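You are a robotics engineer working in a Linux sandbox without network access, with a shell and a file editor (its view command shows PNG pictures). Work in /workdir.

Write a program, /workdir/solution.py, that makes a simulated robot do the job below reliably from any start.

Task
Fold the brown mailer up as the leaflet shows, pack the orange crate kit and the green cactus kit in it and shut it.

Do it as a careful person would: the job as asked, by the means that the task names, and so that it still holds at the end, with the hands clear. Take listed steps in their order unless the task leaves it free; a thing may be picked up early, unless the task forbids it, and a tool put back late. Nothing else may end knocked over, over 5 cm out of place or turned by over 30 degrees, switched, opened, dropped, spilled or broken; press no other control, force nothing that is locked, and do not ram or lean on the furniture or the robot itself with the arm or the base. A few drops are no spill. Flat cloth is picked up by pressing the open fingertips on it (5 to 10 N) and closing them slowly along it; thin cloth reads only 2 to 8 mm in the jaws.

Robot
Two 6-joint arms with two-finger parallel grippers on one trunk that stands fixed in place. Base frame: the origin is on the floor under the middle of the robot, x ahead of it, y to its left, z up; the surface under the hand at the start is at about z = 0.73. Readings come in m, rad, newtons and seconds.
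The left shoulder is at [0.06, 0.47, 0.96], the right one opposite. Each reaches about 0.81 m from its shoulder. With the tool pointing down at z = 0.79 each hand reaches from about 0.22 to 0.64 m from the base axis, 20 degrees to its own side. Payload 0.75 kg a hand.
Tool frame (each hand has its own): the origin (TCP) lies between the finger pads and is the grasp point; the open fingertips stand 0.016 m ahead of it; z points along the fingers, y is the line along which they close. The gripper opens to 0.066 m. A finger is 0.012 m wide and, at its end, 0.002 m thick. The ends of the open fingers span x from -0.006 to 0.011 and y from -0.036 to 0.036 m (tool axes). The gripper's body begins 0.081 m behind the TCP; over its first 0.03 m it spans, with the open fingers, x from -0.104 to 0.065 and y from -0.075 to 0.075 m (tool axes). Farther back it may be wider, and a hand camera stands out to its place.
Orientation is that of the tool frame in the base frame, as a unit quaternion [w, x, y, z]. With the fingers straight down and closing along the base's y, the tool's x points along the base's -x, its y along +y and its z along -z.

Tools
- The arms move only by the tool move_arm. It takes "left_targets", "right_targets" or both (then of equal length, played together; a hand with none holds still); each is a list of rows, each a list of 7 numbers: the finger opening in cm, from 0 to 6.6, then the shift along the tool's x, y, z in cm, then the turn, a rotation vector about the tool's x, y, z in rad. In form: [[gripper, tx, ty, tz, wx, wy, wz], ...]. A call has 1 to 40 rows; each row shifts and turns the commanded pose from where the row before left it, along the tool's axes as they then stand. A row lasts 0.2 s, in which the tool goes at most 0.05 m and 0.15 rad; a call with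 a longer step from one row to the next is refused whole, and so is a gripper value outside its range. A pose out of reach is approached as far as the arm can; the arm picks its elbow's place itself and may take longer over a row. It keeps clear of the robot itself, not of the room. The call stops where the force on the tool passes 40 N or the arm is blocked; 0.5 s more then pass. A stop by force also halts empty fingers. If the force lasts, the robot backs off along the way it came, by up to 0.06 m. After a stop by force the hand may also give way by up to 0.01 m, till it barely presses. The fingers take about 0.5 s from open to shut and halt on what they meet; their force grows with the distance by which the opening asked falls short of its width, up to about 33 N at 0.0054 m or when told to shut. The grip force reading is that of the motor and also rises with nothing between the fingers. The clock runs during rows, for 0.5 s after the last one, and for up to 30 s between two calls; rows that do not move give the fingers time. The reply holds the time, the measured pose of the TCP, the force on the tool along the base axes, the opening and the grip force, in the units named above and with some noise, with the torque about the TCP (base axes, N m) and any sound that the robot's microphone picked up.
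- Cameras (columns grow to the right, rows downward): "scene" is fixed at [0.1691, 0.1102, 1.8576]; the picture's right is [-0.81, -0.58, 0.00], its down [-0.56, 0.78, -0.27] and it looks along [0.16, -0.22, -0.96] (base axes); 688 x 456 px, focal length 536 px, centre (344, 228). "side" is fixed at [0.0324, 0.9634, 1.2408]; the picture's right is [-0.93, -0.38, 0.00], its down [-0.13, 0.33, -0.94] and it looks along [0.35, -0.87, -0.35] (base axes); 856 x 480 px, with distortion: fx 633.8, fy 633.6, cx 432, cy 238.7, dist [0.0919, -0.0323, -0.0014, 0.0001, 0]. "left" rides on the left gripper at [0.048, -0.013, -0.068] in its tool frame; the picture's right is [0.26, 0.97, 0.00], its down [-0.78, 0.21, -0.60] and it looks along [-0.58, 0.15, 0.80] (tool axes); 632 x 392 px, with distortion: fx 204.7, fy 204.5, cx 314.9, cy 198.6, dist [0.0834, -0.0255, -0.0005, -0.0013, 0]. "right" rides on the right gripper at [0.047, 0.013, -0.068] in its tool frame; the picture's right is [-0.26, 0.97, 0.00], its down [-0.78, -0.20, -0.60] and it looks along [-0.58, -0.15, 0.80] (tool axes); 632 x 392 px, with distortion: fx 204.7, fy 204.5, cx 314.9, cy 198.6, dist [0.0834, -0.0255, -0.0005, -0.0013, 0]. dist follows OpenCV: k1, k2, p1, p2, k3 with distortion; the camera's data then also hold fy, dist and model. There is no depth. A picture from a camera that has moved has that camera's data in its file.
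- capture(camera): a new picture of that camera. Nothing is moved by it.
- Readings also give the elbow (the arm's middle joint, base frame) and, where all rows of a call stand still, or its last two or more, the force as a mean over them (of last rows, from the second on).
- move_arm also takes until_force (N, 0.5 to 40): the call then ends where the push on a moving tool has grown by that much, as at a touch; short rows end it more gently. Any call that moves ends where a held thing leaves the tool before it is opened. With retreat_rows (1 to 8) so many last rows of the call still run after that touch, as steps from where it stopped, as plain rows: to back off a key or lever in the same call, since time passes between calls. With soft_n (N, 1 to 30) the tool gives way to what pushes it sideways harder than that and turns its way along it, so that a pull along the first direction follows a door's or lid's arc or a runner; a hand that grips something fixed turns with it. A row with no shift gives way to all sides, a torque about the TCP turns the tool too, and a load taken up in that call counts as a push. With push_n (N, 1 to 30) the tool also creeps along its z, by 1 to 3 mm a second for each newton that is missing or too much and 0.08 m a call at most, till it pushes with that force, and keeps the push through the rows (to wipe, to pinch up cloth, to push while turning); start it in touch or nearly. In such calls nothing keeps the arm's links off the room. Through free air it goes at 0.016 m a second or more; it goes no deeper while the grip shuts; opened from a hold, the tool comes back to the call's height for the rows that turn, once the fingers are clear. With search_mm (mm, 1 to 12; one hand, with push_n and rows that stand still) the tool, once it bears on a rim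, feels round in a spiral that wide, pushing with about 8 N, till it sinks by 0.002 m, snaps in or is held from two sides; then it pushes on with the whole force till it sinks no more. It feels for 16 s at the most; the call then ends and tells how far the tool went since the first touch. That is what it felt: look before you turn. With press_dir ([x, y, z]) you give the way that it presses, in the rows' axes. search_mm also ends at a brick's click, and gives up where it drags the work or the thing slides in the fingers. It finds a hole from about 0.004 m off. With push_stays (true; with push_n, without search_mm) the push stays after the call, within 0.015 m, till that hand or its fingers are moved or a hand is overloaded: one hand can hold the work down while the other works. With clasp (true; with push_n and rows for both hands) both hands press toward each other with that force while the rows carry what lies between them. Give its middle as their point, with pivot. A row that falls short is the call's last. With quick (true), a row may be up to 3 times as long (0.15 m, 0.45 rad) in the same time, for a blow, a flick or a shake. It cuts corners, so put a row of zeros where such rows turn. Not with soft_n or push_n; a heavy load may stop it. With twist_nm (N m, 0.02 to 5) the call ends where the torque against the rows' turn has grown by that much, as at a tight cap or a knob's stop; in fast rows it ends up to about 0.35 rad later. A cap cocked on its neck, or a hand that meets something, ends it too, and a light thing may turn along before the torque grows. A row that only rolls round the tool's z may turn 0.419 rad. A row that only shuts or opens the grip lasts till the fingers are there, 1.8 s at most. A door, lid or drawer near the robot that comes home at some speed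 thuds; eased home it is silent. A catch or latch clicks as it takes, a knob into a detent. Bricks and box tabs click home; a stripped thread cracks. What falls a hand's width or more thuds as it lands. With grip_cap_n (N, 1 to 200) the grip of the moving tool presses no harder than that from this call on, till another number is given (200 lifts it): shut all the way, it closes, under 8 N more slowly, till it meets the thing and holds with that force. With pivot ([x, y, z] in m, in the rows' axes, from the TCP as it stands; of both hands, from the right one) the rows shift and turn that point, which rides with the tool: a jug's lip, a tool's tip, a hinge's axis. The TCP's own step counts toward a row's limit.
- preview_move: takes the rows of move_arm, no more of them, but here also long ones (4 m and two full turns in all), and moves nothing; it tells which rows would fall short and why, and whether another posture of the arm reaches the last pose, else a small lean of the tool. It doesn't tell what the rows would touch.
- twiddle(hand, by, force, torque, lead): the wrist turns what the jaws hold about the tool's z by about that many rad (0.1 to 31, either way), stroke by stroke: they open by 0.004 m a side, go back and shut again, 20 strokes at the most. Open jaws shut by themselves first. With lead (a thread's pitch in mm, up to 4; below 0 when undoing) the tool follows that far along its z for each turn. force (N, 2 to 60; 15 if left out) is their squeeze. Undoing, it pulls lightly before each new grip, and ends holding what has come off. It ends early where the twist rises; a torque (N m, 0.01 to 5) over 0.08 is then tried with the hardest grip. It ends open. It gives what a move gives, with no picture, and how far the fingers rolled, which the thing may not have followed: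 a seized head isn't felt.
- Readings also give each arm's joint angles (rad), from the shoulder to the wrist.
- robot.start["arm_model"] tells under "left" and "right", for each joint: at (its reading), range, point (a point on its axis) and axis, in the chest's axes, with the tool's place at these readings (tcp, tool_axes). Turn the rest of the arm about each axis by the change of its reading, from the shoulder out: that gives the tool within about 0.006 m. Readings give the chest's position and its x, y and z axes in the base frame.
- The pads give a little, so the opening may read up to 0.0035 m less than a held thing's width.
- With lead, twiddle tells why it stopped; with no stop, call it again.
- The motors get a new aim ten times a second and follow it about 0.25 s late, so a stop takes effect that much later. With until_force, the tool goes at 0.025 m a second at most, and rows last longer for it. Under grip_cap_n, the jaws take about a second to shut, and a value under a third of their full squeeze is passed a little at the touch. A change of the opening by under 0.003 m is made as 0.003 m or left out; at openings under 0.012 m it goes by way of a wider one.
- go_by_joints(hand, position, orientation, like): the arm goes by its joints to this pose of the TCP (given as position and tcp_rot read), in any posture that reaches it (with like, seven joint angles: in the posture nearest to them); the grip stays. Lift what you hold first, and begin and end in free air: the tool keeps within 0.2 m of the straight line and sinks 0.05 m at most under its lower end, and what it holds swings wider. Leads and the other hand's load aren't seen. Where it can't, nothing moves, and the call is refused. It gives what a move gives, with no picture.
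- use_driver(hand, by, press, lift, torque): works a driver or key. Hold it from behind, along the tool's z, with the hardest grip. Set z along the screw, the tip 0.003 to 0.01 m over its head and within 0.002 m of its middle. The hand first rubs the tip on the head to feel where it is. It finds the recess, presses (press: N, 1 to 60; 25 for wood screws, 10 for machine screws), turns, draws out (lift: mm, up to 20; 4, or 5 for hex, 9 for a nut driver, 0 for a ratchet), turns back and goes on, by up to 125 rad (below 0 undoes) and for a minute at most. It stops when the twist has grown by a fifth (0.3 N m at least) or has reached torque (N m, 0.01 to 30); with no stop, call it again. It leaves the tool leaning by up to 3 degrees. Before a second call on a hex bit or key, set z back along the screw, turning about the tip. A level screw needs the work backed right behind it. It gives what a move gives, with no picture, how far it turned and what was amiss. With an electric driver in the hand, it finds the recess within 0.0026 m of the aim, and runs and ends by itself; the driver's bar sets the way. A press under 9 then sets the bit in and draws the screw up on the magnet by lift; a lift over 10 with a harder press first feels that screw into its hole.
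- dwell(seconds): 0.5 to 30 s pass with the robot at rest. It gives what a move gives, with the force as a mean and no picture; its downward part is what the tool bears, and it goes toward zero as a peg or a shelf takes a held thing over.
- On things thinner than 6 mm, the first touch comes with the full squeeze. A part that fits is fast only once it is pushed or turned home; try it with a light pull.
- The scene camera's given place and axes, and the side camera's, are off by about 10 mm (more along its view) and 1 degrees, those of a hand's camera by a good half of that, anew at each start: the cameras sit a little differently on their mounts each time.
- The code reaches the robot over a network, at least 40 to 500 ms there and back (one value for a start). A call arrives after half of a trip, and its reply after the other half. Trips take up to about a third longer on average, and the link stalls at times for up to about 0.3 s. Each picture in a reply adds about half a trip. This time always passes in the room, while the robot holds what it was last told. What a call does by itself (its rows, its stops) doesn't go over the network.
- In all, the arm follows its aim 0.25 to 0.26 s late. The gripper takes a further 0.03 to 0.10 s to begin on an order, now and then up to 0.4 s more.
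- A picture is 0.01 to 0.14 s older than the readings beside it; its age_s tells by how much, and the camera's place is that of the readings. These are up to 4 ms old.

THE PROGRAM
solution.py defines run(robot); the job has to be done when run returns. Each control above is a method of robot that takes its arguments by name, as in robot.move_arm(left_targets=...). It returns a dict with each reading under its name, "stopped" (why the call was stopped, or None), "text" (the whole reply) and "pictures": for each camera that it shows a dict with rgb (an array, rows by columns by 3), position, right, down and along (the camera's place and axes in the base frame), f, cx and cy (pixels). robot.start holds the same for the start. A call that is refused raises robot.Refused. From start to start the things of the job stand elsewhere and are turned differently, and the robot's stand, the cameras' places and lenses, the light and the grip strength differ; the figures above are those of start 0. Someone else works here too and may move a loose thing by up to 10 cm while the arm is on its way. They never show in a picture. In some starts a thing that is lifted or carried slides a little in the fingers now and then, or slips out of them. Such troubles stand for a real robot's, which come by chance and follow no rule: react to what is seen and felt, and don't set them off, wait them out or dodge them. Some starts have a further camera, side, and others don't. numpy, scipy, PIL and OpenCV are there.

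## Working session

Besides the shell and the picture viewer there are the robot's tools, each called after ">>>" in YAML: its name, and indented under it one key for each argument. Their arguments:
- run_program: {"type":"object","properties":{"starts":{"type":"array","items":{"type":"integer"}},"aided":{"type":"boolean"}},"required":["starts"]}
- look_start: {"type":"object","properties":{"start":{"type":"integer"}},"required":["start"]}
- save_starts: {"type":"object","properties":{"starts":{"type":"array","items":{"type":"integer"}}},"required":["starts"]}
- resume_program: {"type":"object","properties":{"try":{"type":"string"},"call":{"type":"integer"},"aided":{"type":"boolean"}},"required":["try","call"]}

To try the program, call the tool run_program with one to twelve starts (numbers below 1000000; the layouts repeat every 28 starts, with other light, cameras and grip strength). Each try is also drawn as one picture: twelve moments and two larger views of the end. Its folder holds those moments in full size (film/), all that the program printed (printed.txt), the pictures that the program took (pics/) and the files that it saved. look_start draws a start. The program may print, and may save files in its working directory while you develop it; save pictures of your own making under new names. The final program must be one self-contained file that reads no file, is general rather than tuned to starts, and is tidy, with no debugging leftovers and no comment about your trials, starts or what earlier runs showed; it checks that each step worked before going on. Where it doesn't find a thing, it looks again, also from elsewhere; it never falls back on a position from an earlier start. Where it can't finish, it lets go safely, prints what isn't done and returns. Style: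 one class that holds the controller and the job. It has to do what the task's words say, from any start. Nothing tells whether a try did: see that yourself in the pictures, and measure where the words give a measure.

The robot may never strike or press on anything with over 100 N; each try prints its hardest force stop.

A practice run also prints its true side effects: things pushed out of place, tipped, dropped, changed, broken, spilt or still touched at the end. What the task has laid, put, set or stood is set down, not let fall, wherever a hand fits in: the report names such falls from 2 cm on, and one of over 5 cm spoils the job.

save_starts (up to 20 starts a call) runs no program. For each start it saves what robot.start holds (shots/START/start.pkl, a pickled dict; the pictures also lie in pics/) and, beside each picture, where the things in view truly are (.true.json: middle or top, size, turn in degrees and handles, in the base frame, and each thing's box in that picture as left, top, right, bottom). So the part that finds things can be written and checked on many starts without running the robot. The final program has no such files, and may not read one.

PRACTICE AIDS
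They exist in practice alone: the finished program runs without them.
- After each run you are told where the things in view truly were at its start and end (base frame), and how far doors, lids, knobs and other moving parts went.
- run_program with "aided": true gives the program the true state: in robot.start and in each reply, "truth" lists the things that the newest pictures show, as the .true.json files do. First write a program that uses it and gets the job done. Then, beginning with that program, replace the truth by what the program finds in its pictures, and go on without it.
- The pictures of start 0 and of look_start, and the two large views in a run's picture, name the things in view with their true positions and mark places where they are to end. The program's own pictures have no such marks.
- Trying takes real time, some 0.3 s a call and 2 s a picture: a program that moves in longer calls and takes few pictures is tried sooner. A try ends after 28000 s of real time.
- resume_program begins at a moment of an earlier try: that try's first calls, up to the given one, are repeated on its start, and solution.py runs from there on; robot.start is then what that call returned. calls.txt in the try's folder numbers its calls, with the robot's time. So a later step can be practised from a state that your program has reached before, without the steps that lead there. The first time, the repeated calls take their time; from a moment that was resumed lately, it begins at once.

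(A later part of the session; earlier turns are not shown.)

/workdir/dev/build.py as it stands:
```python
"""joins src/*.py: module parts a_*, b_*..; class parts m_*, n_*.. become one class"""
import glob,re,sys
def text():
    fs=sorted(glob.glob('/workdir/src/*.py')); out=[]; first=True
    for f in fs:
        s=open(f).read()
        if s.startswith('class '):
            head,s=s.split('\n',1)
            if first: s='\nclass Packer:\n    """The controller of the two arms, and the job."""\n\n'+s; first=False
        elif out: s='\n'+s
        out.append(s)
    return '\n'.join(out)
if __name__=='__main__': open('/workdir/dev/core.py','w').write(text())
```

```bash
cd /workdir; cat dev/exp3.py; cat tmp/d2.py
```

```text
from core import *
from exp1 import calibrate,relook,VIEWS
from exp2 import steps,pinch_wing
def start(d,x=.338,y=-.035):
    d.fly(left=d.spot('left',(100,0,100)),right=d.spot('right',(170,0,100)))
    d.hold('left',d.spot('left',(20,45,3),185,68,80)); d.q('held')
    d.drag('left',np.r_[x-d.state[-3],y-d.state[-2],0]); d.q('dragged'); d.lift('left',by=25)
def lift_lid(d,top=98):
    d.hold('left',d.spot('left',(40,170,3),150,55,60))
    d.fly(gap=OPEN,right=d.spot('right',(135,120,70),180,79,90)); relook(d,'right'); d.sync(True)
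    d.pry('right','left',d.swinger('right','wing',183,90),55.5,80); d.q('released'); d.fold['right wing']=36
    wk=pinch_wing(d,6)
    d.lift('left',by=30); d.hold('left',d.spot('left',(45,-15,3),175,50,0))
    def at(a):
        p=d.on('right','wing',(76.5+22,180,1.5),{'back':a,'wing':90}); return d.spot('right',p,90,84-.62*a,0),0
    steps(d,[at(a) for a in np.linspace(0,top,11)[1:]],5); steps(d,[at(a) for a in np.linspace(top,42,6)[1:]],5)
    d.move(right=(at(42)[0],.03),rest=2); d.q('opened'); d.fold.update({'back':42,'right wing':52})
    d.move(right=[(at(42)[0]@pose(mm(0,0,-60)),.05)]); d.q('left it'); d.pic('right')
    d.drag('left',np.r_[.376-d.state[-3],-.05-d.state[-2],0]); d.q('dragged'); d.sync(); d.lift('left',by=40); d.mark('lid')
def pry_front(d):
    d.fly(gap=OPEN,left=[d.spot('left',(130,-40,100),180,85,0),d.spot('left',(130,-70,90),90,79,-90)],right=[d.spot('right',(130,30,170),180,80,100),d.spot('right',(60,0,90),195,65,200)])
    d.hold('right',d.spot('right',(-14,10,3),197,61,206))
    d.fly(gap=OPEN,left=d.spot('left',(55,-90,60),90,79,-90)); d.sync(); d.pic('left')
    d.pry('left','right',d.swinger('left','front',42,-90),63.5,80); d.q('released'); d.fold['front']=36; d.pic('left')
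    d.lift('right',by=50); d.mark('pried')
PUSH=np.array([(42,110,189,12,24),(60,90,196,16,22),(80,72,201,22,24),(100,60,202,23,24),(120,55,205,28,24),(140,52,206,33,27),(170,50,207,39,28)],float)
def back(d,top=168):
    d.sync(); d.readfold('back'); b=d.fold['back']
    def at(a,x=48,off=3):
        r,az,sl,roll=[np.interp(a,PUSH[:,0],c) for c in PUSH.T[1:]]
        push=np.interp(a,[b,90,115,130],[0,2,2.5,5])
        return d.spot('right',d.on('right','back',(x,56.5+r,-off),{'back':a,'lid':0}),az,sl,roll),0,push*d.toward('right',turn(0,a)[:,2])
    d.fly(gap=0,right=[d.spot('right',(120,0,120),190,60,120),d.spot('right',(170,80,110),190,30,40),at(b-10,160)[0]])
    d.fly(gap=0,left=d.spot('left',(30,-35,80),90,65,-90)); d.hold('left',d.spot('left',(0,-30,3),90,58,-90),18); d.pic('left'); d.pic('right')
    d.move(speed=.1,right=[at(b-10)[0]]); d.q('in'); f=dict(d.fold); d.fold.update(back=0)
    A=np.arange(b,top+1,9); steps(d,[at(a) for a in A],3); d.dwell(2); d.q('top '+d.err('left')); d.pic('scene')
    steps(d,[at(a)[0] for a in np.linspace(top,70,8)[1:]],4,speed=.1); d.move(right=at(70,160)[0])
    d.fold.update({'back':83,'lid':-33}); d.q('out'); d.pic('left'); d.pic('right'); d.lift('left',by=70); d.mark('back')
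def front(d,top=170):
    d.sync(); d.readfold('back','lid')
    d.fly(left=d.spot('left',(55,-95,80),90,79,-90),right=[d.spot('right',(180,40,110),190,40,50),d.spot('right',(100,20,90),180,55,80)])
    d.hold('right',d.spot('right',(70,25,3),178,51,83))
    key=d.swinger('left','front',45,-90)
    d.move(speed=.1,left=[key(80,45),key(74,18),key(52,24)]); d.q('under'); d.fold['front']=0
    steps(d,[key(52,a,gap=.025 if a>50 else .04) for a in range(30,top+1,10)],3,hand='left'); d.dwell(2); d.q('top')
    d.move(speed=.1,left=[key(54,a,gap=.03) for a in range(top-10,69,-20)]+[key(80,70)]); d.q('back'); d.fold['front']=83
    d.lift('right',by=75); d.fly(left=d.spot('left',(130,-70,130),90,79,-90)); d.pic('left'); d.pic('right'); d.pic('scene'); d.q(); d.mark('front')
def ear(d,h,name,holder,top=172):
    o=HANDS[h=='left']; s=1 if name=='back ear' else -1; d.sync()
    az1,sl1,roll=(125,67,0) if s>0 else (215,57,120)
    def at(a,z=0,r=42):
        az=np.interp(a,[90,165],[180,az1]); sl=np.interp(a,[30,90,165],[60,66,sl1])
        return shifted(d.spot(h,d.on(h,name,(85+r,s*73,-3),{name:a,'back':90,'front':90}),az,sl,roll+az-180),mm(0,0,z))
    d.fly(gap=0,**{h:[d.spot(h,(150,0,100),180,65,roll)],o:d.spot(o,(holder[0]+20,holder[1],100),*holder[2:])})
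    d.fly(**{o:d.spot(o,(holder[0]-10,holder[1],35),*holder[2:])}); d.hold(o,d.spot(o,(*holder[:2],3),*holder[2:]))
    d.fly(**{h:[shifted(at(-32,45,50),d.toward(h,mm(30,0,0))),at(-32,0,50)]}); d.q('behind'); d.fold[own(h,name)]=-90
    steps(d,[at(a) for a in np.linspace(-15,top,12)],3,hand=h); d.dwell(1.5); d.q('top')
    d.move(speed=.1,**{h:[at(a) for a in np.linspace(top,70,6)[1:]]}); d.fold[own(h,name)]=86
    d.fly(**{h:shifted(at(70,80),d.toward(h,mm(30,0,0)))}); d.q('done'); d.pic(h); d.lift(o,by=80); d.pic(o)
def ears(d):
    ear(d,'right','back ear',(58,-10,180,62,180)); ear(d,'right','front ear',(58,-10,180,62,180)); d.mark('ears1')
    ear(d,'left','back ear',(42,-10,180,68,180)); ear(d,'left','front ear',(42,-10,180,68,180)); d.pic('scene'); d.mark('ears')
def A(d): start(d); lift_lid(d); pry_front(d); back(d); front(d); ears(d)
import sys,os; sys.path.insert(0,'/workdir/dev')
from geo import *
import exp3 as X
class D(Dry,Packer):
    def q(s,*a): pass
    def pic(s,*a): pass
    def err(s,h): return ''
    def dwell(s,t): pass
    def p(s,*a): pass
    def mark(s,*a): pass
    def sync(s,*a): pass
    def readfold(s,*a): pass
X.relook=lambda *a:None
d=D(R0(21)); d.verbose=bool(os.environ.get('V')); d.begin(.297,-.045,-90)
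for v in X.VIEWS: d.fly(gap=OPEN,**{h:d.spot(h,*v) for h in HANDS})
for f in sys.argv[1:]:
    print('==',f); eval('X.'+f if '(' in f else f'X.{f}(d)'); print(d.rows*.2,'s')
if os.environ.get('SHOW'): d.show(*map(int,os.environ['SHOW'].split(',')))
```

```bash
cd /workdir; cat src/a_base.py src/b_mailer.py src/l_init.py src/m_motion.py src/o_hands.py
```

```text
import cv2
import numpy as np
from scipy.spatial.transform import Rotation

inv = np.linalg.inv
norm = np.linalg.norm
rad = np.radians

HANDS = ("left", "right")
SIDE = {"left": -1, "right": 1}      # which end of the mailer a hand works at
TABLE = 0.73

# The arm: link lengths, and how its soft joints give and stick.
UPPER_ARM, FOREARM, HAND, UPPER_ARM_BEND = 0.3058, 0.3, 0.1998, 0.1974
FINGERTIP = np.array([0.003, 0.0, 0.0163])                      # from the TCP
GIVE = 1 / np.array([43.0, 265.0, 227.0, 78.0, 37.0, 10.4])     # rad per N m
STICK = np.array([5.5, 11.0, 9.0, 0.0, 4.0, 0.0]) / 1000        # rad
OPEN = 0.066


def rot(vector):
    return cv2.Rodrigues(np.array(vector, float))[0]


def rotvec(matrix):
    return Rotation.from_matrix(matrix).as_rotvec()


def turn(axis, degrees):
    """Rotation about x, y or z (axis 0, 1 or 2)."""
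    return rot(np.eye(3)[axis] * rad(degrees))


def facing(azimuth, slope, roll):
    """A tool that points toward an azimuth and down by a slope. At roll 0 its camera is underneath."""
    return turn(2, azimuth) @ turn(1, 90 + slope) @ turn(2, roll)


def pose(position=(0, 0, 0), rotation=np.eye(3)):
    result = np.eye(4)
    result[:3, :3], result[:3, 3] = rotation, position
    return result


def nudge(six):
    return pose(six[:3], rot(six[3:]))


def apply(frame, points):
    return np.asarray(points) @ frame[:3, :3].T + frame[:3, 3]


def shifted(frame, by):
    return pose(frame[:3, 3] + by, frame[:3, :3])


def between(a, b, share):
    swing = rotvec(a[:3, :3].T @ b[:3, :3])
    return pose(a[:3, 3] + share * (b - a)[:3, 3], a[:3, :3] @ rot(share * swing))


def apart(a, b):
    """Distance and angle between two poses."""
    return norm((b - a)[:3, 3]), norm(rotvec(a[:3, :3].T @ b[:3, :3]))


def unit(vector):
    return np.asarray(vector, float) / norm(vector)


def mm(*values):
    return np.array(values, float) / 1000


def wrap(angle):
    return (angle + np.pi) % (2 * np.pi) - np.pi


def forward(q):
    """Pose of the fingertips' middle, from the shoulder, and its position Jacobian."""
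    waist = rot([0, 0, q[0]])
    elbow = waist @ rot([0, q[1] + UPPER_ARM_BEND, 0]) @ [0, 0, UPPER_ARM]
    fore = waist @ rot([0, q[1] + q[2], 0])
    wrist = elbow + fore[:, 2] * FOREARM
    rolled = fore @ rot([0, 0, q[3]])
    tool = rolled @ rot([0, q[4], 0]) @ rot([0, 0, q[5]])
    tip = wrist + tool @ (FINGERTIP + [0, 0, HAND])
    axes = [waist[:, 2], waist[:, 1], waist[:, 1], fore[:, 2], rolled[:, 1], tool[:, 2]]
    levers = tip - np.array([np.zeros(3), np.zeros(3), elbow, wrist, wrist, wrist])
    return pose(tip, tool), np.cross(axes, levers).T


def inverse(tip, near):
    """Joint angles that give this fingertip pose, with the wrist as near to `near` as can be."""
    tool = tip[:3, :3]
    wrist = tip[:3, 3] - tool @ (FINGERTIP + [0, 0, HAND])
    cosine = (wrist @ wrist - UPPER_ARM ** 2 - FOREARM ** 2) / (2 * UPPER_ARM * FOREARM)
    bend = np.arccos(np.clip(cosine, -1, 1))
    lean = np.arctan2(norm(wrist[:2]), wrist[2]) - np.arctan2(
        FOREARM * np.sin(bend), UPPER_ARM + FOREARM * np.cos(bend))
    waist = np.arctan2(wrist[1], wrist[0])
    m = (rot([0, 0, waist]) @ rot([0, lean + bend, 0])).T @ tool
    angles = np.array([np.arctan2(m[1, 2], m[0, 2]), np.arccos(np.clip(m[2, 2], -1, 1)),
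                       np.arctan2(m[2, 1], -m[2, 0])])
    flipped = wrap(angles * [1, -1, 1] + [np.pi, 0, np.pi])
    best = min(angles, flipped, key=lambda a: np.abs(a - near[3:]).sum())
    return np.r_[waist, lean - UPPER_ARM_BEND, bend + UPPER_ARM_BEND, best]
# The mailer's own frame lies under the middle of its floor: x to the right, y to the lid.
# A panel: the panel it hangs on, a point and the axis of its crease, its outline in the flat blank (mm).
def mirrored(half):
    return half + [(-x, y) for x, y in half[::-1]]


def make_panels():
    panels = {
        "floor": (None, (0, 0), (0, 0), mirrored([(88, -56.5), (88, 56.5)])),
        "front": ("floor", (0, -56.5), (-1, 0),
                  mirrored([(3, -109.5), (8, -112), (11, -120), (85, -120), (85, -56.5)])),
        "back": ("floor", (0, 56.5), (1, 0), mirrored([(85, 56.5), (85, 119.5)])),
        "lid": ("back", (0, 119.5), (1, 0), mirrored([(76.5, 119.5), (76.5, 229.5)])),
        "tuck": ("lid", (0, 229.5), (1, 0),
                 mirrored([(73, 229.5), (73, 264), (71, 274), (66, 280), (60, 284), (51, 286)])),
    }
    ear = [(85, 59.5), (134, 59.5), (138, 64), (138, 101), (113, 115), (85, 117)]
    wing = [(76.5, 122), (90, 124), (100, 130), (112, 142), (122, 154), (132, 169), (132, 203), (76.5, 222)]
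    for hand, side in SIDE.items():
        for name, parent, outline in (
                ("outer", "floor", [(88, -57), (151, -57), (151, 57), (88, 57)]),
                ("top", hand + " outer", [(151, -53.5), (158, -53.5), (158, 53.5), (151, 53.5)]),
                ("inner", hand + " top", [(158, -53.5), (220, -50.5), (220, 50.5), (158, 53.5)]),
                ("front ear", "front", [(x, -y) for x, y in ear]),
                ("back ear", "back", ear),
                ("wing", "lid", wing)):
            panels[f"{hand} {name}"] = (parent, (side * outline[0][0], 0), (0, -side),
                                        [(side * x, y) for x, y in outline])
    return panels


PANELS = make_panels()
CARD = 0.003


def own(hand, name):
    """A panel's full name: of a pair, the one on this hand's side."""
    return name if name in PANELS else f"{hand} {name}"


def panel_frames(fold):
    """For each panel, the map from the flat blank to where the crease angles (degrees) put it."""
    frames = {}
    for name, (parent, point, axis, _) in PANELS.items():
        crease = mm(*point, 1.5)
        swing = pose(crease, rot(np.r_[axis, 0] * rad(fold.get(name, 0)))) @ pose(-crease)
        frames[name] = frames[parent] @ swing if parent else np.eye(4)
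    return frames


def folded(name, point, fold):
    """Where a point of a panel (mm, in the flat blank) goes with these crease angles."""
    return apply(panel_frames(fold)[name], np.divide(point, 1000)) * 1000


def corners(name, height=CARD):
    outline = np.array(PANELS[name][3]) / 1000
    return np.c_[outline, np.full(len(outline), height)]


# The flat blank as it looks from above, on a grid.
CELL = 0.0015
GRID = np.dstack(np.meshgrid(np.arange(-170, 171) * CELL, np.arange(-100, 214) * CELL, CARD))


def painted(outlines):
    """Share of each grid cell that these outlines (mm) cover."""
    fine = 4
    image = np.zeros((GRID.shape[0] * fine, GRID.shape[1] * fine), np.uint8)
    for outline in outlines:
        cells = (np.array(outline) / 1000 - GRID[0, 0, :2]) / CELL
        cv2.fillPoly(image, [np.round((cells * fine + (fine - 1) / 2) * 16).astype(np.int32)], 255, shift=4)
    return cv2.resize(image, GRID.shape[1::-1], interpolation=cv2.INTER_AREA).astype(np.float32) / 255


def blur(image, sigma):
    return cv2.GaussianBlur(image, (0, 0), sigma)


def make_template():
    """Pinkness and brightness of the blank: card is pinker than wood, creases and slots are dark."""
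    def bar(x0, x1, y0, y1):
        return [(x0, y0), (x1, y0), (x1, y1), (x0, y1)]

    creases = [bar(-half, half, y - 2, y + 2) for half, y in ((88, -56.5), (88, 56.5), (77, 119.5), (73, 229.5))]
    slots, slits = [], []
    for s in (-1, 1):
        creases += [bar(s * x - 2, s * x + 2, y0, y1) for x, y0, y1 in (
            (88, -57, 57), (151, -55, 55), (158, -54, 54), (85, 59, 118), (85, -118, -59), (76.5, 122, 222))]
        for t in (-1, 1):
            slots.append(bar(s * 78.7, s * 83.3, t * 18, t * 42))
            slits.append(bar(s * 86, s * 135, t * 57.3, t * 59.2))
    card = painted([panel[3] for panel in PANELS.values()] + slits)
    crease = blur(painted(creases), 1)
    return card + 0.5 * crease, -0.12 * crease - 0.5 * painted(slots + slits)


TEMPLATE = make_template()
class Init:
    def __init__(self, robot):
        self.robot = robot
        self.heard = ""
        self.state = np.zeros(len(SPREAD))
        self.spread = np.diag(SPREAD ** 2)
        self.fold = {}
        self.setup_arms()
class Motion:
    def setup_arms(self):
        self.readings = self.robot.start
        model = self.readings["arm_model"]
        self.shoulder = {h: pose(np.add(self.readings["chest position"], model[h]["point"][1])) for h in HANDS}
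        self.joints = {h: np.array([0, 0, 1.5, 0, 1.0, 0]) for h in HANDS}
        self.trail = {h: np.array([STICK, -STICK]) for h in HANDS}    # behind the aim, either way
        self.way = {h: np.zeros(6) for h in HANDS}
        self.note(self.readings)
        self.aim = {h: self.read_tcp(h) for h in HANDS}
        self.goal = {h: (self.tip(h), OPEN, np.zeros(3)) for h in HANDS}
        self.planned = dict(self.joints)

    def note(self, reply):
        self.readings = reply
        for h in HANDS:
            self.joints[h] = inverse(inv(self.shoulder[h]) @ self.read_tcp(h) @ pose(FINGERTIP), self.joints[h])

    def read_tcp(self, hand):
        w, x, y, z = self.readings[hand + "_tcp_rot"]
        return pose(self.readings[hand + "_position"], Rotation.from_quat([x, y, z, w]).as_matrix())

    def tip(self, hand, joints=None, state=None):
        """Where the fingertips' middle truly is."""
        offset, stand, _ = (self.state if state is None else state)[PART[hand]].reshape(3, 6)
        return self.shoulder[hand] @ nudge(stand) @ forward((self.joints[hand] if joints is None else joints) + offset)[0]

    def sampled(self, hand, keys, speed, spin):
        """The way through the key frames (pose, opening, force), cut into rows."""
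        rows, last = [], self.goal[hand]
        for key in keys:
            key = key if isinstance(key, tuple) else (key,)
            frame = key[0]
            gap = key[1] if len(key) > 1 and key[1] is not None else last[1]
            force = np.array(key[2], float) if len(key) > 2 else np.zeros(3)
            distance, angle = apart(last[0], frame)
            count = int(np.ceil(max(distance / speed / 0.2, angle / spin / 0.2, norm(force - last[2]) / 8, 0.5)))
            for share in np.arange(1, count + 1) / count:
                rows.append((between(last[0], frame, share), last[1] + share * (gap - last[1]),
                             last[2] + share * (force - last[2])))
            last = (frame, gap, force)
        return rows

    def aims(self, hand, rows):
        """What to command so that the soft, sticking joints follow these rows."""
        shoulder, q, way = self.shoulder[hand], self.planned[hand], self.way[hand]
        offset, stand, _ = self.state[PART[hand]].reshape(3, 6)
        for frame, gap, force in rows:
            wanted = inverse(inv(shoulder @ nudge(stand)) @ frame, q + offset) - offset
            load = GIVE * (forward(wanted)[1].T @ force)
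            way = np.clip(way + wrap(wanted - q) / 0.002, -1, 1)
            q = wanted
            up, down = self.trail[hand]
            trail = (up + down) / 2 + way * (up - down) / 2
            yield shoulder @ forward(q + load + trail)[0] @ pose(-FINGERTIP), gap, q, way

    def move(self, speed=0.2, spin=0.65, rest=0, free=False, **paths):
        """Plays the hands' paths together. Returns whether they were played in full."""
        rows = {h: self.sampled(h, p if isinstance(p, list) else [p], speed, spin) for h, p in paths.items()}
        count = max(map(len, rows.values())) + rest
        plans = {h: list(self.aims(h, r + r[-1:] * (count - len(r)))) for h, r in rows.items()}
        table = {h: [] for h in plans}
        for i in range(count):
            sizes = [apart(self.aim[h], plans[h][i][0]) for h in plans]
            parts = int(np.ceil(max(max(d / 0.049, a / 0.148, 0.5) for d, a in sizes)))
            for h in plans:
                start, (end, gap, self.planned[h], self.way[h]) = self.aim[h], plans[h][i]
                for share in np.arange(1, parts + 1) / parts:
                    here = between(start, end, share)
                    step = inv(self.aim[h]) @ here
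                    table[h].append(np.r_[np.clip(gap * 100, 0, 6.6), step[:3, 3] * 100, rotvec(step[:3, :3])].tolist())
                    self.aim[h] = here
        for h in plans:
            self.goal[h] = rows[h][-1]
        whole = True
        for i in range(0, len(next(iter(table.values()))), 40):
            reply = self.robot.move_arm(**{h + "_targets": t[i:i + 40] for h, t in table.items()})
            self.note(reply)
            self.heard += reply["text"]
            if reply["stopped"] or "short" in reply["text"] or "out of reach" in reply["text"]:
                whole = False
                break
        if not whole:
            for h in HANDS if reply["stopped"] else plans:
                self.aim[h], self.planned[h] = self.read_tcp(h), self.joints[h]
                self.goal[h] = (self.tip(h), self.goal[h][1], np.zeros(3))
        elif free:
            for h in plans:
                _, _, q, way = plans[h][-1]
                error = np.clip(wrap(q - self.joints[h]), -0.01, 0.01) * (STICK > 0)
                self.trail[h] += 0.35 * error * np.array([way > 0.9, way < -0.9])
        return whole
class Hands:
    def spot(self, hand, point, azimuth=180, slope=90, roll=90):
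        """A fingertip pose in the mailer's frame (mm, degrees), given for the right hand, mirrored for the left."""
        mirror = np.diag([SIDE[hand], 1, 1])
        return self.mailer() @ pose(mirror @ mm(*point), mirror @ facing(azimuth, slope, roll) @ np.diag([1, SIDE[hand], 1]))

    def toward(self, hand, vector):
        """A direction in the mailer's frame, given for the right hand, in base axes."""
        return self.mailer()[:3, :3] @ np.multiply(vector, [SIDE[hand], 1, 1])

    def fly(self, gap=None, **goals):
        """A move through free air."""
        paths = {h: [(frame, gap) for frame in (g if isinstance(g, list) else [g])] for h, g in goals.items()}
        return self.move(speed=0.24, spin=0.72, free=True, **paths)

    def hold(self, hand, frame, force=16):
        """Presses the shut fingers on the card."""
        self.fly(gap=0, **{hand: shifted(frame, mm(0, 0, 25))})
        return self.move(speed=0.06, **{hand: [frame, (frame, 0, [0, 0, -force])]})

    def lift(self, *hands, by=60):
        """Takes the force off, then rises."""
        return self.move(speed=0.15, **{h: [self.goal[h][0], shifted(self.goal[h][0], mm(0, 0, by))] for h in hands})

    def drag(self, hand, by):
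        """Slides the mailer under the hand that holds it."""
        frame, gap, force = self.goal[hand]
        start, end = self.tip(hand), shifted(frame, by)
        pull = force - 0.4 * force[2] * unit(by)
        self.move(speed=0.1, **{hand: [(frame, gap, pull), (end, gap, pull), (end, gap, force)]})
        self.state[PART["mailer"]][:2] += (self.tip(hand) - start)[:2, 3]
        self.doubt(0.004, 2)

    def on(self, hand, name, point, change):
        """Where a point of a panel (mm, in the flat blank) goes if some creases change; all as for the right hand."""
        mirror = np.array([SIDE[hand], 1, 1])
        fold = self.fold | {own(hand, key): angle for key, angle in change.items()}
        return folded(own(hand, name), point * mirror, fold) * mirror

    def swinger(self, hand, name, place, roll, slope=79):
        """Makes key frames that put the outer pad's tip under a panel, at a radius and angle about its crease."""
        _, point, axis, _ = PANELS[own("right", name)]
        out = np.array([-axis[1], axis[0], 0])
        crease = np.r_[point + place * np.abs(axis), 0]
        azimuth = np.degrees(np.arctan2(-out[1], -out[0]))

        def key(radius, angle, height=0.0, push=0.0, gap=OPEN):
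            root, tip = self.on(hand, name, crease + np.outer([0, radius], out), {name: angle})
            frame = self.spot(hand, tip + [0, 0, height], azimuth, slope, roll)
            across = frame[:3, 1] * np.sign(frame[2, 1])
            return shifted(frame, across * gap / 2), gap, self.toward(hand, push * unit(root - tip))
        return key

    def pry(self, hand, holder, key, reach, degrees, squeeze=9):
        """Lifts a flat panel by its edge: the pad stands on the table, presses on the edge and swings up with it."""
        self.fly(gap=OPEN, **{hand: key(reach + 6, 0, 25)[0]})
        self.move(speed=0.04, **{hand: [key(reach + 6, 0, -2.5), key(reach + 1, 0, -2.5)]})
        frame, gap, force = self.goal[holder]

        def braced(*keys):
            return {hand: list(keys), holder: [(frame, gap, force - 0.8 * k[2] * [1, 1, 0]) for k in keys]}

        self.move(**braced(*[key(reach, 0, -2, push) for push in np.linspace(0, squeeze, 4)[1:]]))
        self.probe("pressed")
        self.move(**braced(*[key(reach, angle, 0, squeeze) for angle in np.linspace(5, degrees, int(degrees / 6))]))
        self.probe("pried")
        self.move(**braced(key(reach, degrees), key(reach + 10, degrees, 4), key(reach + 20, degrees, 8)))

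    def probe(self, tag):
        pass
```

```bash
cd /workdir; cat dev/geo.py dev/dbg.py dev/exp1.py dev/exp2.py
```

```text
"""dry run: kinematics and clearances of the job's paths, no simulator"""
import pickle,os
from core import *
import core
from scipy.spatial import cKDTree
np.set_printoptions(precision=1,suppress=True,linewidth=190)
def boxpts(x,y,z,step=8):
    g=[np.linspace(a,b,max(2,int((b-a)/step)+1)) for a,b in(x,y,z)]
    P=np.stack(np.meshgrid(*g),-1).reshape(-1,3)
    return P[np.any([np.isin(P[:,i],(g[i][0],g[i][-1])) for i in range(3)],0)]
def parts(hand,gap):
    out={}
    for s,n in((1,'f+'),(-1,'f-')):
        P=[]
        for d in np.r_[0:30:2,30:98:5]:
            w=4.8+min(d,75)*.31; t=2+min(d,75)*.39
            for u in np.linspace(-1,1,5):
                P+= [(u*w,s*gap*500,-d),(u*max(4.8,w*.45),s*(gap*500+t),-d)]
        out[n]=np.array(P)
    out['rail']=boxpts((-23,17),(-75,75),(-131,-97))
    out['d405']=np.vstack([boxpts((-110,-62),(-22,22),(-166,-100)),boxpts((-62,-20),(-15,15),(-150,-125))])
    out['cam']=boxpts((34,60),np.array((-12,12))+13*SIDE[hand],(-104,-80))
    out['body']=boxpts((-25,25),(-30,30),(-230,-131),12)
    return {k:v/1000 for k,v in out.items()}
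def panel_pts(name,step=.003):
    o=np.array(PANELS[name][3],np.float32)/1000; lo,hi=o.min(0),o.max(0)
    G=np.stack(np.meshgrid(*[np.linspace(a,b,int((b-a)/step)+2) for a,b in zip(lo,hi)]),-1).reshape(-1,2)
    G=G[[cv2.pointPolygonTest(o*1000,tuple(map(float,g*1000)),True)>-.1 for g in G]]
    return np.c_[G,np.full(len(G),.0015)]
PP={n:panel_pts(n) for n in PANELS}; TREES={n:cKDTree(p) for n,p in PP.items()}
def clear(hand,T,gap,M,fold,lim=8,skip=()):
    res={}; F=panel_frames(fold)
    for k,P in parts(hand,gap).items():
        W=apply(T,P)
        if k[0]!='f':
            z=(W[:,2].min()-TABLE)*1000
            if z<lim: res[k,'table']=z
        d=np.hypot(np.maximum(W[:,0]-.18,0),np.maximum(W[:,2]-.835,0)).min()*1000
        if d<lim+5: res[k,'plate']=d
        for n in PANELS:
            if n in skip or (k[0]=='f' and np.allclose(F[n],np.eye(4))): continue
            d=TREES[n].query(apply(inv(M@F[n]),W),distance_upper_bound=.03)[0].min()*1000-1.5
            if d<(lim if k[0]!='f' else lim/2): res[k,n]=d
    return res
def hands_apart(A,B):
    a,b=[np.vstack([apply(T,p) for p in parts(h,g).values()]) for h,(T,g) in zip(HANDS,(A,B))]
    return cKDTree(a).query(b)[0].min()*1000
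def draw(items,M,fold,views=((-90,35),(0,10),(-90,90)),size=520,scale=1000,centre=(0,.02,.08)):
    ims=[]; F=panel_frames(fold)
    for az,el in views:
        e=np.array([np.cos(rad(az))*np.cos(rad(el)),np.sin(rad(az))*np.cos(rad(el)),np.sin(rad(el))]); r=np.array([-np.sin(rad(az)),np.cos(rad(az)),0]); u=np.cross(e,r)
        px=lambda P:np.round(np.c_[(P-centre)@r,-(P-centre)@u]*scale+size/2).astype(np.int32)
        im=np.full((size,size,3),255,np.uint8)
        for n in PANELS: cv2.polylines(im,[px(apply(F[n],corners(n,.0015)))],True,(30,90,160),1,cv2.LINE_AA)
        for h,T,g in items:
            for k,P in parts(h,g).items(): cv2.polylines(im,[cv2.convexHull(px(apply(inv(M)@T,P)))],True,(200,0,0) if h=='left' else (0,130,0),1,cv2.LINE_AA)
        ims.append(im)
    return np.hstack(ims)
class R0:
    class Refused(Exception): pass
    def __init__(s,n): s.start=pickle.load(open(f'/workdir/shots/{n%28}/start.pkl','rb'))
class Dry:
    """mixin: replaces motion and sight"""
    verbose=True
    def begin(s,x,y,yaw): s.state[-3:]=x,y,rad(yaw); s.rows=0; s.n=0; s.cmd={}; s.snaps=[]
    def p(s,*a): print(*a)
    def move(s,speed=.2,spin=.65,rest=0,free=False,**paths):
        import traceback
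        extra={k:paths.pop(k) for k in list(paths) if k not in HANDS}
        rows={h:s.sampled(h,p if isinstance(p,list) else [p],speed,spin) for h,p in paths.items()}
        N=max(map(len,rows.values())); s.rows+=N+rest+3; s.n+=1; worst={}; msg=[]; hh=ca=1e3; lo={h:np.full(6,9.) for h in rows}; hi={h:-lo[h] for h in rows}; jump=0
        for i in range(N):
            for h,r in rows.items():
                s.goal[h]=T,g,f=r[min(i,len(r)-1)]; q=inverse(inv(s.shoulder[h])@T,s.joints[h]); jump=max(jump,np.abs(q-s.joints[h]).max()); s.joints[h]=q
                lo[h]=np.minimum(lo[h],q); hi[h]=np.maximum(hi[h],q)
                s.cmd[h]=s.shoulder[h]@forward(q+GIVE*(forward(q)[1].T@f))[0],g
                for k,d in clear(h,T,g,s.mailer(),s.fold).items(): worst[(h[0],)+k]=min(d,worst.get((h[0],)+k,99))
            hh=min(hh,hands_apart(*[s.goal[h][:2] for h in HANDS]))
            if hh<70 and len(s.cmd)==2: ca=min(ca,hands_apart(*[s.cmd[h] for h in HANDS]))
        for h in rows:
            if lo[h][2]<.55: msg.append(f'{h} REACH q3={lo[h][2]:.2f}')
            if lo[h][4]<.26 and hi[h][4]>-.26: msg.append(f'{h} SING q5={lo[h][4]:.2f}..{hi[h][4]:.2f}')
            if hi[h][1]>1.14: msg.append(f'{h} Q2LIM {hi[h][1]:.2f}')
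            if hi[h][4]>2.1 or lo[h][4]<-1.75: msg.append(f'{h} Q5LIM')
            for j in(3,5):
                if max(hi[h][j],-lo[h][j])>2.9: msg.append(f'{h} Q{j+1}LIM {lo[h][j]:.2f}..{hi[h][j]:.2f}')
        if jump>.45: msg.append(f'JUMP {jump:.2f}')
        if hh<20 or ca<12: msg.append(f'HANDS {hh:.0f} cmd {ca:.0f}')
        st=[f'{f.name}:{f.lineno}' for f in traceback.extract_stack()[:-1] if f.name not in('<module>','run')][-2:]
        c=' '.join(f"{a}.{b}/{''.join(w[0] for w in n.split()) if ' ' in n else n}={d:.0f}" for (a,b,n),d in worst.items())
        if s.verbose or msg or c: print(s.n,'>'.join(st),''.join(h[0] for h in rows),N,*msg,c)
        s.snaps.append(([(h,*s.goal[h][:2]) for h in HANDS],s.mailer(),dict(s.fold)))
        return True
    def tip(s,hand,joints=None,state=None): return s.shoulder[hand]@forward(s.joints[hand] if joints is None else joints)[0]
    def show(s,*ns,**k): cv2.imwrite('/workdir/tmp/a.png',np.vstack([draw(*s.snaps[n-1],**k) for n in ns]))
def cloud(hand,T,gap,every=3): return np.vstack([apply(T,p[::every]) for p in parts(hand,gap).values()])
def card(M,fold,raised=True):
    F=panel_frames(fold); P=[apply(M@F[n],PP[n][::2]) for n in PANELS if not np.allclose(F[n],np.eye(4))]
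    return np.vstack(P) if P else np.zeros((0,3))
def kin_margin(d,h,T):
    q=inverse(inv(d.shoulder[h])@T,np.array([0,0,1.5,0,1.,0]))
    return min((q[2]-.55)*100,(1.15-q[1])*200,(abs(q[4])-.26)*100,(2.1-q[4])*100,(2.9-abs(q[5]))*100,(2.9-abs(q[3]))*100)
def search_holder(d,h,others,folds,ranges,n=1500,gap=0,top=5,z=3):
    """others: (pose,gap) of the other hand; folds: fold dicts; ranges: x,y,az,slope,roll"""
    o='left' if h=='right' else 'right'; M=d.mailer()
    TH=cKDTree(np.vstack([cloud(o,k[0],k[1]) for k in others])); C=np.vstack([card(M,f) for f in folds]+[np.full((1,3),9.)]); TC=cKDTree(C)
    PS=parts(h,gap); P=np.vstack([p[::3] for p in PS.values()]); B=np.vstack([p[::3] for k,p in PS.items() if k[0]!='f'])
    def score(v):
        T=d.spot(h,(v[0],v[1],z),*v[2:]); k=kin_margin(d,h,T)
        if k<0: return (k,k,0,0,0)
        W=apply(T,P); b=apply(T,B)
        s=(k+15,TH.query(W,distance_upper_bound=.06)[0].min()*1000-8,TC.query(W,distance_upper_bound=.06)[0].min()*1000,min((b[:,2].min()-TABLE)*1000,np.hypot(np.maximum(W[:,0]-.18,0),np.maximum(W[:,2]-.835,0)).min()*1000))
        return (min(s),*s)
    R=np.array(ranges,float); rng=np.random.default_rng(0); V=rng.uniform(R[:,0],R[:,1],(n//2,5)); S=[score(v) for v in V]
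    for it in range(10):
        best=np.argsort([-s[0] for s in S])[:12]; N=np.clip(V[rng.choice(best,n//20)]+rng.normal(0,1,(n//20,5))*(R[:,1]-R[:,0])*.06,R[:,0],R[:,1])
        V=np.vstack([V,N]); S+=[score(v) for v in N]
    shown=[]
    for i in np.argsort([-s[0] for s in S]):
        if all(np.abs((V[i]-u)/(R[:,1]-R[:,0]+1e-6)).max()>.25 for u in shown):
            shown.append(V[i]); print(np.round(V[i]),'min,kin+15,hand-8,card,table',np.round(S[i]))
            if len(shown)>=top: break
def best_orientation(d,h,point,fold,ranges,other=None,touch=(),n=500,gap=0,near=None):
    """orientation with most clearance; fingers may touch the panels in `touch`"""
    M=d.mailer(); F=panel_frames(fold); PS=parts(h,gap)
    def tree(names): return cKDTree(np.vstack([apply(M@F[k],PP[k]) for k in names if not np.allclose(F[k],np.eye(4))]+[np.full((1,3),9.)]))
    TA=tree(PANELS); TF=tree([k for k in PANELS if k not in touch]); TH=cKDTree(cloud(*other)) if other else None
    B=np.vstack([p[::2] for k,p in PS.items() if k[0]!='f']); Fi=np.vstack([p[::2] for k,p in PS.items() if k[0]=='f'])
    def score(v):
        T=d.spot(h,point,*v); k=kin_margin(d,h,T); b=apply(T,B); f=apply(T,Fi)
        s=(k+12,TA.query(b,distance_upper_bound=.05)[0].min()*1000,TF.query(f,distance_upper_bound=.05)[0].min()*1000+12,(b[:,2].min()-TABLE)*1000,TH.query(b,distance_upper_bound=.06)[0].min()*1000-8 if TH else 99)
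        return (min(min(s),25)-(0 if near is None else .08*norm(v-near)),*s)
    R=np.array(ranges,float); rng=np.random.default_rng(0); V=rng.uniform(R[:,0],R[:,1],(n//2,3)); S=[score(v) for v in V]
    for it in range(8):
        best=np.argsort([-s[0] for s in S])[:6]; N=np.clip(V[rng.choice(best,n//16)]+rng.normal(0,1,(n//16,3))*(R[:,1]-R[:,0])*.04,R[:,0],R[:,1])
        V=np.vstack([V,N]); S+=[score(v) for v in N]
    i=np.argmax([s[0] for s in S]); print(np.round(point),np.round(V[i]),'kin+12,body,finger+12,table,hand-8',np.round(S[i][1:])); return V[i]
import pickle,os,glob,time
from core import *
import core
np.set_printoptions(precision=1,suppress=True,linewidth=170)
class Spy:
    def __init__(s,robot,dev): s._r=robot; s._d=dev; s.start=robot.start; s.Refused=robot.Refused
    def __getattr__(s,n):
        f=getattr(s._r,n)
        def g(**k):
            r=f(**k); s._d.spy(n,k,r); return r
        return g
def start_no(): return int(os.getcwd().split('start')[-1].split('_')[0])
class Dev(Packer):
    def __init__(s,robot):
        s.out=open('log.txt','w'); s.truth={}; s.seen={}; s.log=[]; s.pics={}; s.ncall=0; s.tagname=''
        s.spy('start',{},robot.start); Packer.__init__(s,Spy(robot,s))
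    def p(s,*a): print(*a,file=s.out,flush=True)
    def spy(s,n,k,r):
        if n!='start': s.ncall+=1
        if 'truth' in r:
            s.seen={t['name'].replace('brown mailer ',''):t for t in r['truth']}; s.truth.update(s.seen)
        if r.get('stopped'): s.p('   STOPPED',r['stopped'][:110])
        for l in r.get('text','').split('\n'):
            if any(w in l for w in('sound','heard','short','click','reach')): s.p('   TEXT',l[:200])
        if n=='capture':
            c=k['camera']; p=r['pictures'][c]; name=f'{len(s.pics):02d}{s.tagname}_{c}'
            s.pics[name]=dict(p,truth=r.get('truth'),alltruth=dict(s.truth),joints={h:s.joints[h].copy() for h in HANDS},state=s.state.copy(),spread=s.spread.copy(),fold=dict(s.fold),tcp={h:s.read_tcp(h) for h in HANDS},gaps={h:s.readings[h+'_finger_gap'] for h in HANDS},shoulder=s.shoulder)
            cv2.imwrite(f'p_{name}.png',p['rgb'][:,:,::-1])
        else: s.log.append({a:b for a,b in r.items() if a not in('pictures','text','arm_model')})
    def pic(s,c,tag=''):
        s.tagname=tag; p=s.robot.capture(camera=c)['pictures'][c]; s.tagname=''; return p
    def save(s): pickle.dump((s.log,s.pics),open('log.pkl','wb'))
    def angles(s):
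        return ' '.join(f"{''.join(w[0] for w in n.split()) if ' ' in n else n}={t['now']:.0f}" for n,t in sorted(s.seen.items()) if 'now' in t and abs(t['now'])>.5)
    def true_box(s):
        t=s.truth['brown mailer']; return pose([*t['centre'][:2],.73],turn(2,t['yaw']))
    def q(s,tag=''):
        m=s.truth.get('brown mailer',{}); s.p(f"{s.ncall} {s.readings['clock']:.0f}s",tag,'|',*m.get('centre',[]),m.get('yaw'),m.get('tilt'),s.angles())
    def err(s,h):
        T=s.tip(h);G=s.goal[h][0]; return f"{h[0]} e{(T-G)[:3,3]*1000} r{np.degrees(rotvec(T[:3,:3]@G[:3,:3].T))} F{np.array(s.readings[h+'_ft_force'])}"
    SKIP=('robot','out','log','pics','readings','truth','seen')
    def mark(s,name):
        pickle.dump({k:v for k,v in s.__dict__.items() if k not in s.SKIP}|{'truth':s.truth},open(f'ck_{name}.pkl','wb')); s.p(f'CHECKPOINT {name} call {s.ncall} clock {s.readings["clock"]}')
    def load(s,run,name):
        f=glob.glob(f'/workdir/runs/{run}*/ck_{name}.pkl'); assert len(f)==1,f
        t=s.truth; s.__dict__.update(pickle.load(open(f[0],'rb'))); s.truth.update(t); s.note(s.readings)
def lean(az,el,roll=0):
    """tool pointing toward azimuth az, el below level; roll 0: hand camera underneath/behind, rail level"""
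    return turn(2,az)@turn(1,90+el)@turn(2,roll)
def _probe(s,tag): s.q(tag); s.p('     ',s.err('left'),'|',s.err('right'))
Dev.probe=_probe
def _dwell(s,t): s.note(s.robot.dwell(seconds=t))
Dev.dwell=_dwell
def _sync(s,reset=False):
    """stand-in for a look: moves the estimate by what the box has truly moved"""
    m=s.truth['brown mailer']; t=np.array([*m['centre'][:2],rad(m['yaw'])])
    if reset: s.gauge=s.state[-3:]-t; s.gauge[2]=0
    else: s.state[-3:]=t+s.gauge
Dev.sync=_sync
LONG={'front':'front wall','back':'back wall','lid':'lid','tuck':'tuck flap'}
for h in HANDS: LONG.update({f'{h} outer':f'{h} outer wall',f'{h} top':f'{h} wall top',f'{h} inner':f'{h} inner wall',f'{h} wing':f'{h} lid wing',f'{h} front ear':f'{h} front ear',f'{h} back ear':f'{h} back ear'})
def _readfold(s,*names):
    for n in names or LONG:
        if LONG[n] in s.truth: s.fold[n]=s.truth[LONG[n]]['now']
Dev.readfold=_readfold
from core import *
VIEWS=[((120,0,170),180,90,45),((150,40,60),180,90,0),((130,90,70),180,85,-55),((110,30,75),205,58,50),((140,30,60),180,85,130),((120,30,85),95,62,40)]
def calibrate(d):
    sc=d.capture('scene'); s,*g=d.find_blank(sc,True); d.state[-3:]=g; d.doubt(.03,5); d.measure_flat(sc)
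    pics=[]
    for v in VIEWS:
        d.fly(gap=OPEN,**{h:d.spot(h,*v) for h in HANDS}); d.move(rest=1,**{h:d.goal[h][0] for h in HANDS})
        for h in HANDS: pics.append(d.capture(h))
    for rnd in range(2):
        d.spread=np.diag(SPREAD**2); d.doubt(.03,5)
        for h in HANDS: d.measure_fingers([p for p in pics if p['camera']==h])
        d.measure_flat(sc); L=[]
        for i,p in enumerate(pics):
            g=d.find_blank(p,False)[1:] if i<2 and rnd==0 else None
            L.append(d.measure_flat(p,g))
        d.p('calib',np.array(L)*100,d.state[-3:]*1000)
def relook(d,h):
    d.doubt(.003,1.5); l=d.measure_flat(d.capture(h)); d.p('relook',f'{l:.2f}',d.state[-3:]*[1000,1000,57.3]); d.q()
def start(d,x=.345):
    d.fly(left=d.spot('left',(100,0,100)),right=d.spot('right',(170,0,100)))
    d.hold('left',d.spot('left',(40,0,3),185,65,80)); d.q('held')
    d.drag('left',np.r_[x-d.state[-3],0,0]); d.q('dragged')
def steps(d,keys,n,speed=.07,tag=''):
    for i in range(0,len(keys),n): d.move(speed=speed,right=keys[i:i+n]); d.q(tag+' '+d.err('right'))
def front(d):
    start(d,.395); d.lift('left',by=25)
    d.hold('left',d.spot('left',(55,45,3),195,50,10))
    d.fly(gap=OPEN,right=d.spot('right',(45,-80,70),90,79,-90)); relook(d,'right')
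    key=d.swinger('right',(45,-56.5),270,-90)
    d.pry('right','left',key,63.5,85); d.q('released'); d.pic('side')
    d.move(speed=.1,right=[key(80,45),key(78,12,gap=.05),key(52,20,gap=.05)]); d.q('under')
    steps(d,[key(52,a,gap=.04) for a in range(30,171,10)],3); d.pic('side')
    d.move(speed=.1,right=[key(52,a,gap=.04) for a in range(160,59,-20)]); d.q('back'); d.pic('side')
def scoop(d,upto=150):
    T=[(0,(95,183),42,180),(10,(85,175),36,182),(20,(72,165),26,190),(35,(60,150),16,200),(60,(55,135),10,205),(90,(50,120),12,203),(120,(50,113),22,195),(150,(50,110),34,190)]
    keys=[d.spot('right',(150,183,4),180,42,0)]
    for a in range(0,upto+1,10):
        x,y,el,az=[np.interp(a,[t[0] for t in T],v) for v in np.array([(*t[1],t[2],t[3]) for t in T]).T]
        p=folded('back',(x,y,-3),{'back':a}); p[2]=max(p[2],4); keys.append(d.spot('right',p,az,el,0))
    return keys
def back(d):
    start(d); d.lift('left',by=25)
    d.hold('left',d.spot('left',(40,165,3),140,52,50))
    d.fly(gap=OPEN,right=d.spot('right',(135,120,70),180,79,90)); relook(d,'right')
    d.pry('right','left',d.swinger('right',(76.5,183),0,90),55.5,80); d.q('released'); d.lift('left',by=30)
    keys=scoop(d)
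    d.fly(gap=0,right=shifted(keys[0],mm(0,-10,50)),left=d.spot('left',(75,-42,33),190,43,0))
    d.hold('left',d.spot('left',(75,-42,3),190,43,0)); d.fly(right=keys[0]); d.mark('scoop')
    steps(d,keys[1:7],2); d.pic('side'); steps(d,keys[7:],2);d.pic('side')
    d.move(speed=.1,right=keys[::-1][1:10]); d.q('back'); d.pic('side')
def side(d):
    start(d); d.lift('left',by=25)
    d.hold('left',d.spot('left',(40,0,3),185,55,85))
    d.fly(gap=OPEN,right=d.spot('right',(190,-20,70),180,79,90)); relook(d,'right')
    key=d.swinger('right',(154.5,0),0,90)
    d.pry('right','left',key,65,75); d.q('released'); d.pic('side')
    d.move(speed=.1,right=[key(80,45),key(78,5),key(52,12)]); d.q('under')
    steps(d,[key(52,a,gap=.045) for a in range(20,171,15)],2); d.pic('side')
    d.move(speed=.1,right=[key(52,a,gap=.045) for a in range(150,29,-20)]); d.q('back'); d.pic('side')
from core import *
from exp1 import calibrate,relook,VIEWS
def start(d,x=.34,y=-.03):
    d.fly(left=d.spot('left',(100,0,100)),right=d.spot('right',(170,0,100)))
    d.hold('left',d.spot('left',(30,45,3),185,65,80)); d.q('held')
    d.drag('left',np.r_[x-d.state[-3],y-d.state[-2],0]); d.q('dragged'); d.lift('left',by=25)
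def steps(d,keys,n,speed=.07,tag='',hand='right',**k):
    for i in range(0,len(keys),n): d.move(speed=speed,**{hand:keys[i:i+n]},**k); d.q(tag+' '+d.err(hand)+f" g{d.readings[hand+'_finger_gap']*1000:.1f}")
def pinch_wing(d,lean,y=180):
    key=d.swinger('right','wing',y+3,90); pitch0=d.fold.get('back',0)+d.fold.get('lid',0)
    def wk(back,pitch,gap=0,depth=22):
        return d.spot('right',d.on('right','wing',(76.5+depth,y,1.5),{'back':back,'lid':pitch-back,'wing':90}),90,90-(pitch-pitch0)-lean,0),gap
    d.move(speed=.15,right=[key(75,45,15),key(72,8),key(45,15)]); d.q('under')
    d.fold['right wing']=90; b=d.fold.get('back',0)
    d.move(speed=.08,right=[key(45,a,gap=g) for a,g in((35,.06),(55,.05),(70,.04))]+[wk(b,pitch0,.02,30),wk(b,pitch0,.012),wk(b,pitch0,0)],rest=4)
    d.q(f"pinched g{d.readings['right_finger_gap']*1000:.1f} f{d.readings['right_grasp_force']}")
    return wk
def lift_lid(d,top=70):
    d.hold('left',d.spot('left',(40,170,3),150,55,60))
    d.fly(gap=OPEN,right=d.spot('right',(135,120,70),180,79,90)); relook(d,'right'); d.sync(True)
    d.pry('right','left',d.swinger('right','wing',183,90),55.5,80); d.q('released'); d.fold['right wing']=36
    wk=pinch_wing(d,6)
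    d.lift('left',by=30); d.hold('left',d.spot('left',(45,5,3),190,50,10))
    steps(d,[wk(a,a*.9) for a in np.linspace(0,top,8)[1:]],4); steps(d,[wk(a,a*.95) for a in np.linspace(top,30,5)[1:]],4)
    d.move(right=wk(30,29,.03),rest=2); d.q('opened'); d.fold.update({'back':30,'right wing':45})
    d.move(right=[wk(30,29,.05,75)]); d.q('left it'); d.pic('right')
    d.drag('left',np.r_[.392-d.state[-3],-.015,0]); d.q('dragged'); d.sync(); d.lift('left',by=25); d.mark('lid')
def pry_front(d):
    d.fly(gap=OPEN,right=[d.spot('right',(130,20,150),180,85,45),d.spot('right',(130,-60,100),90,79,-90)],left=d.spot('left',(50,0,70),200,60,100))
    d.hold('left',d.spot('left',(-20,11,3),205,59,205))
    d.fly(gap=OPEN,right=d.spot('right',(55,-90,60),90,79,-90)); d.sync(); d.pic('right')
    d.pry('right','left',d.swinger('right','front',42,-90),63.5,80); d.q('released'); d.fold['front']=36; d.pic('right'); d.mark('pried')
def front(d,holder,top=170):
    d.lift('left',by=40); d.sync(); d.hold('left',d.spot('left',*holder))
    key=d.swinger('right','front',55,-90)
    if d.fold['back']>50: d.fly(gap=OPEN,right=[d.spot('right',(130,-30,150),180,85,45),d.spot('right',(100,-80,100),90,79,-90)])
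    d.move(speed=.1,right=[key(80,45),key(76,12),key(52,20)]); d.q('under'); d.fold['front']=0
    steps(d,[key(52,a,gap=.025 if a>50 else .04) for a in range(30,top+1,10)],3); d.dwell(2); d.q('top')
    d.move(speed=.1,right=[key(54,a,gap=.03) for a in range(top-10,69,-20)]+[key(80,70)]); d.q('back'); d.fold['front']=80
    d.fly(right=d.spot('right',(130,-70,130),90,79,-90)); d.pic('right'); d.pic('scene'); d.q(); d.mark('front')
def back(d,top=165,pitch=80):
    d.fly(gap=OPEN,right=d.spot('right',(160,-30,150),180,85,45))
    d.lift('left',by=75); d.sync(); d.fly(left=[d.spot('left',(62,-20,80),105,85,86),d.spot('left',(62,-22,30),105,85,86)]); d.hold('left',d.spot('left',(62,-27,3),105,65,86))
    d.fly(gap=OPEN,right=d.spot('right',(125,100,150),180,85,90)); d.pic('right'); d.readfold('back','lid'); d.q()
    wk=pinch_wing(d,9,172); b=d.fold['back']
    steps(d,[wk(a,np.interp(a,[b,80,top],[b,65,pitch])) for a in np.linspace(b,top,13)[1:]],3); d.dwell(2); d.q('top'); d.pic('scene')
    steps(d,[wk(a,np.interp(a,[82,top],[50,pitch])) for a in np.linspace(top,82,8)[1:]],4)
    d.move(right=wk(82,50,.03),rest=2); d.q('opened')
    d.fold.update({'back':80,'lid':-35,'right wing':45})
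    d.move(right=[wk(82,50,.05,75)]); d.q('left it'); d.pic('scene'); d.pic('right'); d.mark('back')
def A(d): start(d); lift_lid(d); pry_front(d); front(d,((48,23,3),226,61,192)); back(d)
def B(d): start(d); lift_lid(d); pry_front(d); back(d); front(d,((68,32,3),161,58,100))
```

```bash
cd /workdir; python3 dev/build.py; time python3 tmp/d2.py A
```

```text
== A
20 lift_lid:12>pinch_wing:13 r 6 r.f-/rw=2
21 lift_lid:12>pinch_wing:15 r 7 r.f+/rw=-1 r.f-/rw=-1
25 lift_lid:16>steps:8 r 10 r.f+/rw=-1 r.f-/rw=-1
36 pry:607>fly:565 l 1 l.rail/plate=13
37 pry_front:24>pry:608 l 5 l.rail/plate=7
38 pry_front:24>pry:614 lr 3 HANDS 27 cmd 1 l.rail/plate=13
39 pry_front:24>pry:616 lr 13 HANDS 27 cmd 2 
41 pry_front:25>lift:574 r 4 HANDS 10 cmd 10 
42 back:33>fly:565 r 24 HANDS 5 cmd 5 
46 A:63>back:35 r 6 right Q2LIM 1.16 
59 A:63>front:44 l 6 l.rail/plate=10 l.f-/front=-1
63 front:45>steps:8 l 3 HANDS 18 cmd 33 
64 front:45>steps:8 l 3 HANDS 8 cmd 17 
65 A:63>front:46 l 7 HANDS 9 cmd 23 
66 front:47>lift:574 r 5 r.d405/rw=2
68 ear:54>fly:565 rl 22 left Q6LIM -2.92..3.12 JUMP 6.04 
72 ear:56>fly:565 r 4 r.d405/rw=-0
73 ear:57>steps:8 r 4 r.d405/rw=-0
75 ear:57>steps:8 r 3 r.rail/rw=-0
76 ear:57>steps:8 r 3 HANDS 13 cmd 37 r.rail/rw=-0
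77 ears:61>ear:58 r 5 r.rail/rw=-1
88 ear:57>steps:8 r 3 r.d405/rw=7
94 hold:569>fly:565 r 1 r.rail/rw=-0
95 ear:55>hold:570 r 5 r.rail/rw=-0 r.f+/rfe=1 r.f-/rfe=1
98 ear:57>steps:8 l 3 l.rail/lw=7
99 ear:57>steps:8 l 3 l.rail/lw=6
100 ear:57>steps:8 l 3 HANDS 3 cmd 23 
101 ears:62>ear:58 l 5 HANDS 14 cmd 32 l.rail/lw=7
103 ear:59>lift:574 r 5 r.f+/rfe=1 r.f-/rfe=1 r.rail/rw=-0
106 hold:569>fly:565 r 1 r.rail/rw=-0
107 ear:55>hold:570 r 5 r.rail/rw=-0 r.f+/rfe=1 r.f-/rfe=1
112 ear:57>steps:8 l 3 l.d405/lw=2
113 ears:62>ear:58 l 5 l.d405/lw=3
115 ear:59>lift:574 r 5 r.f+/rfe=1 r.f-/rfe=1 r.rail/rw=-0
188.4 s
real	0m9.400s
user	0m9.504s
sys	0m0.052s
```

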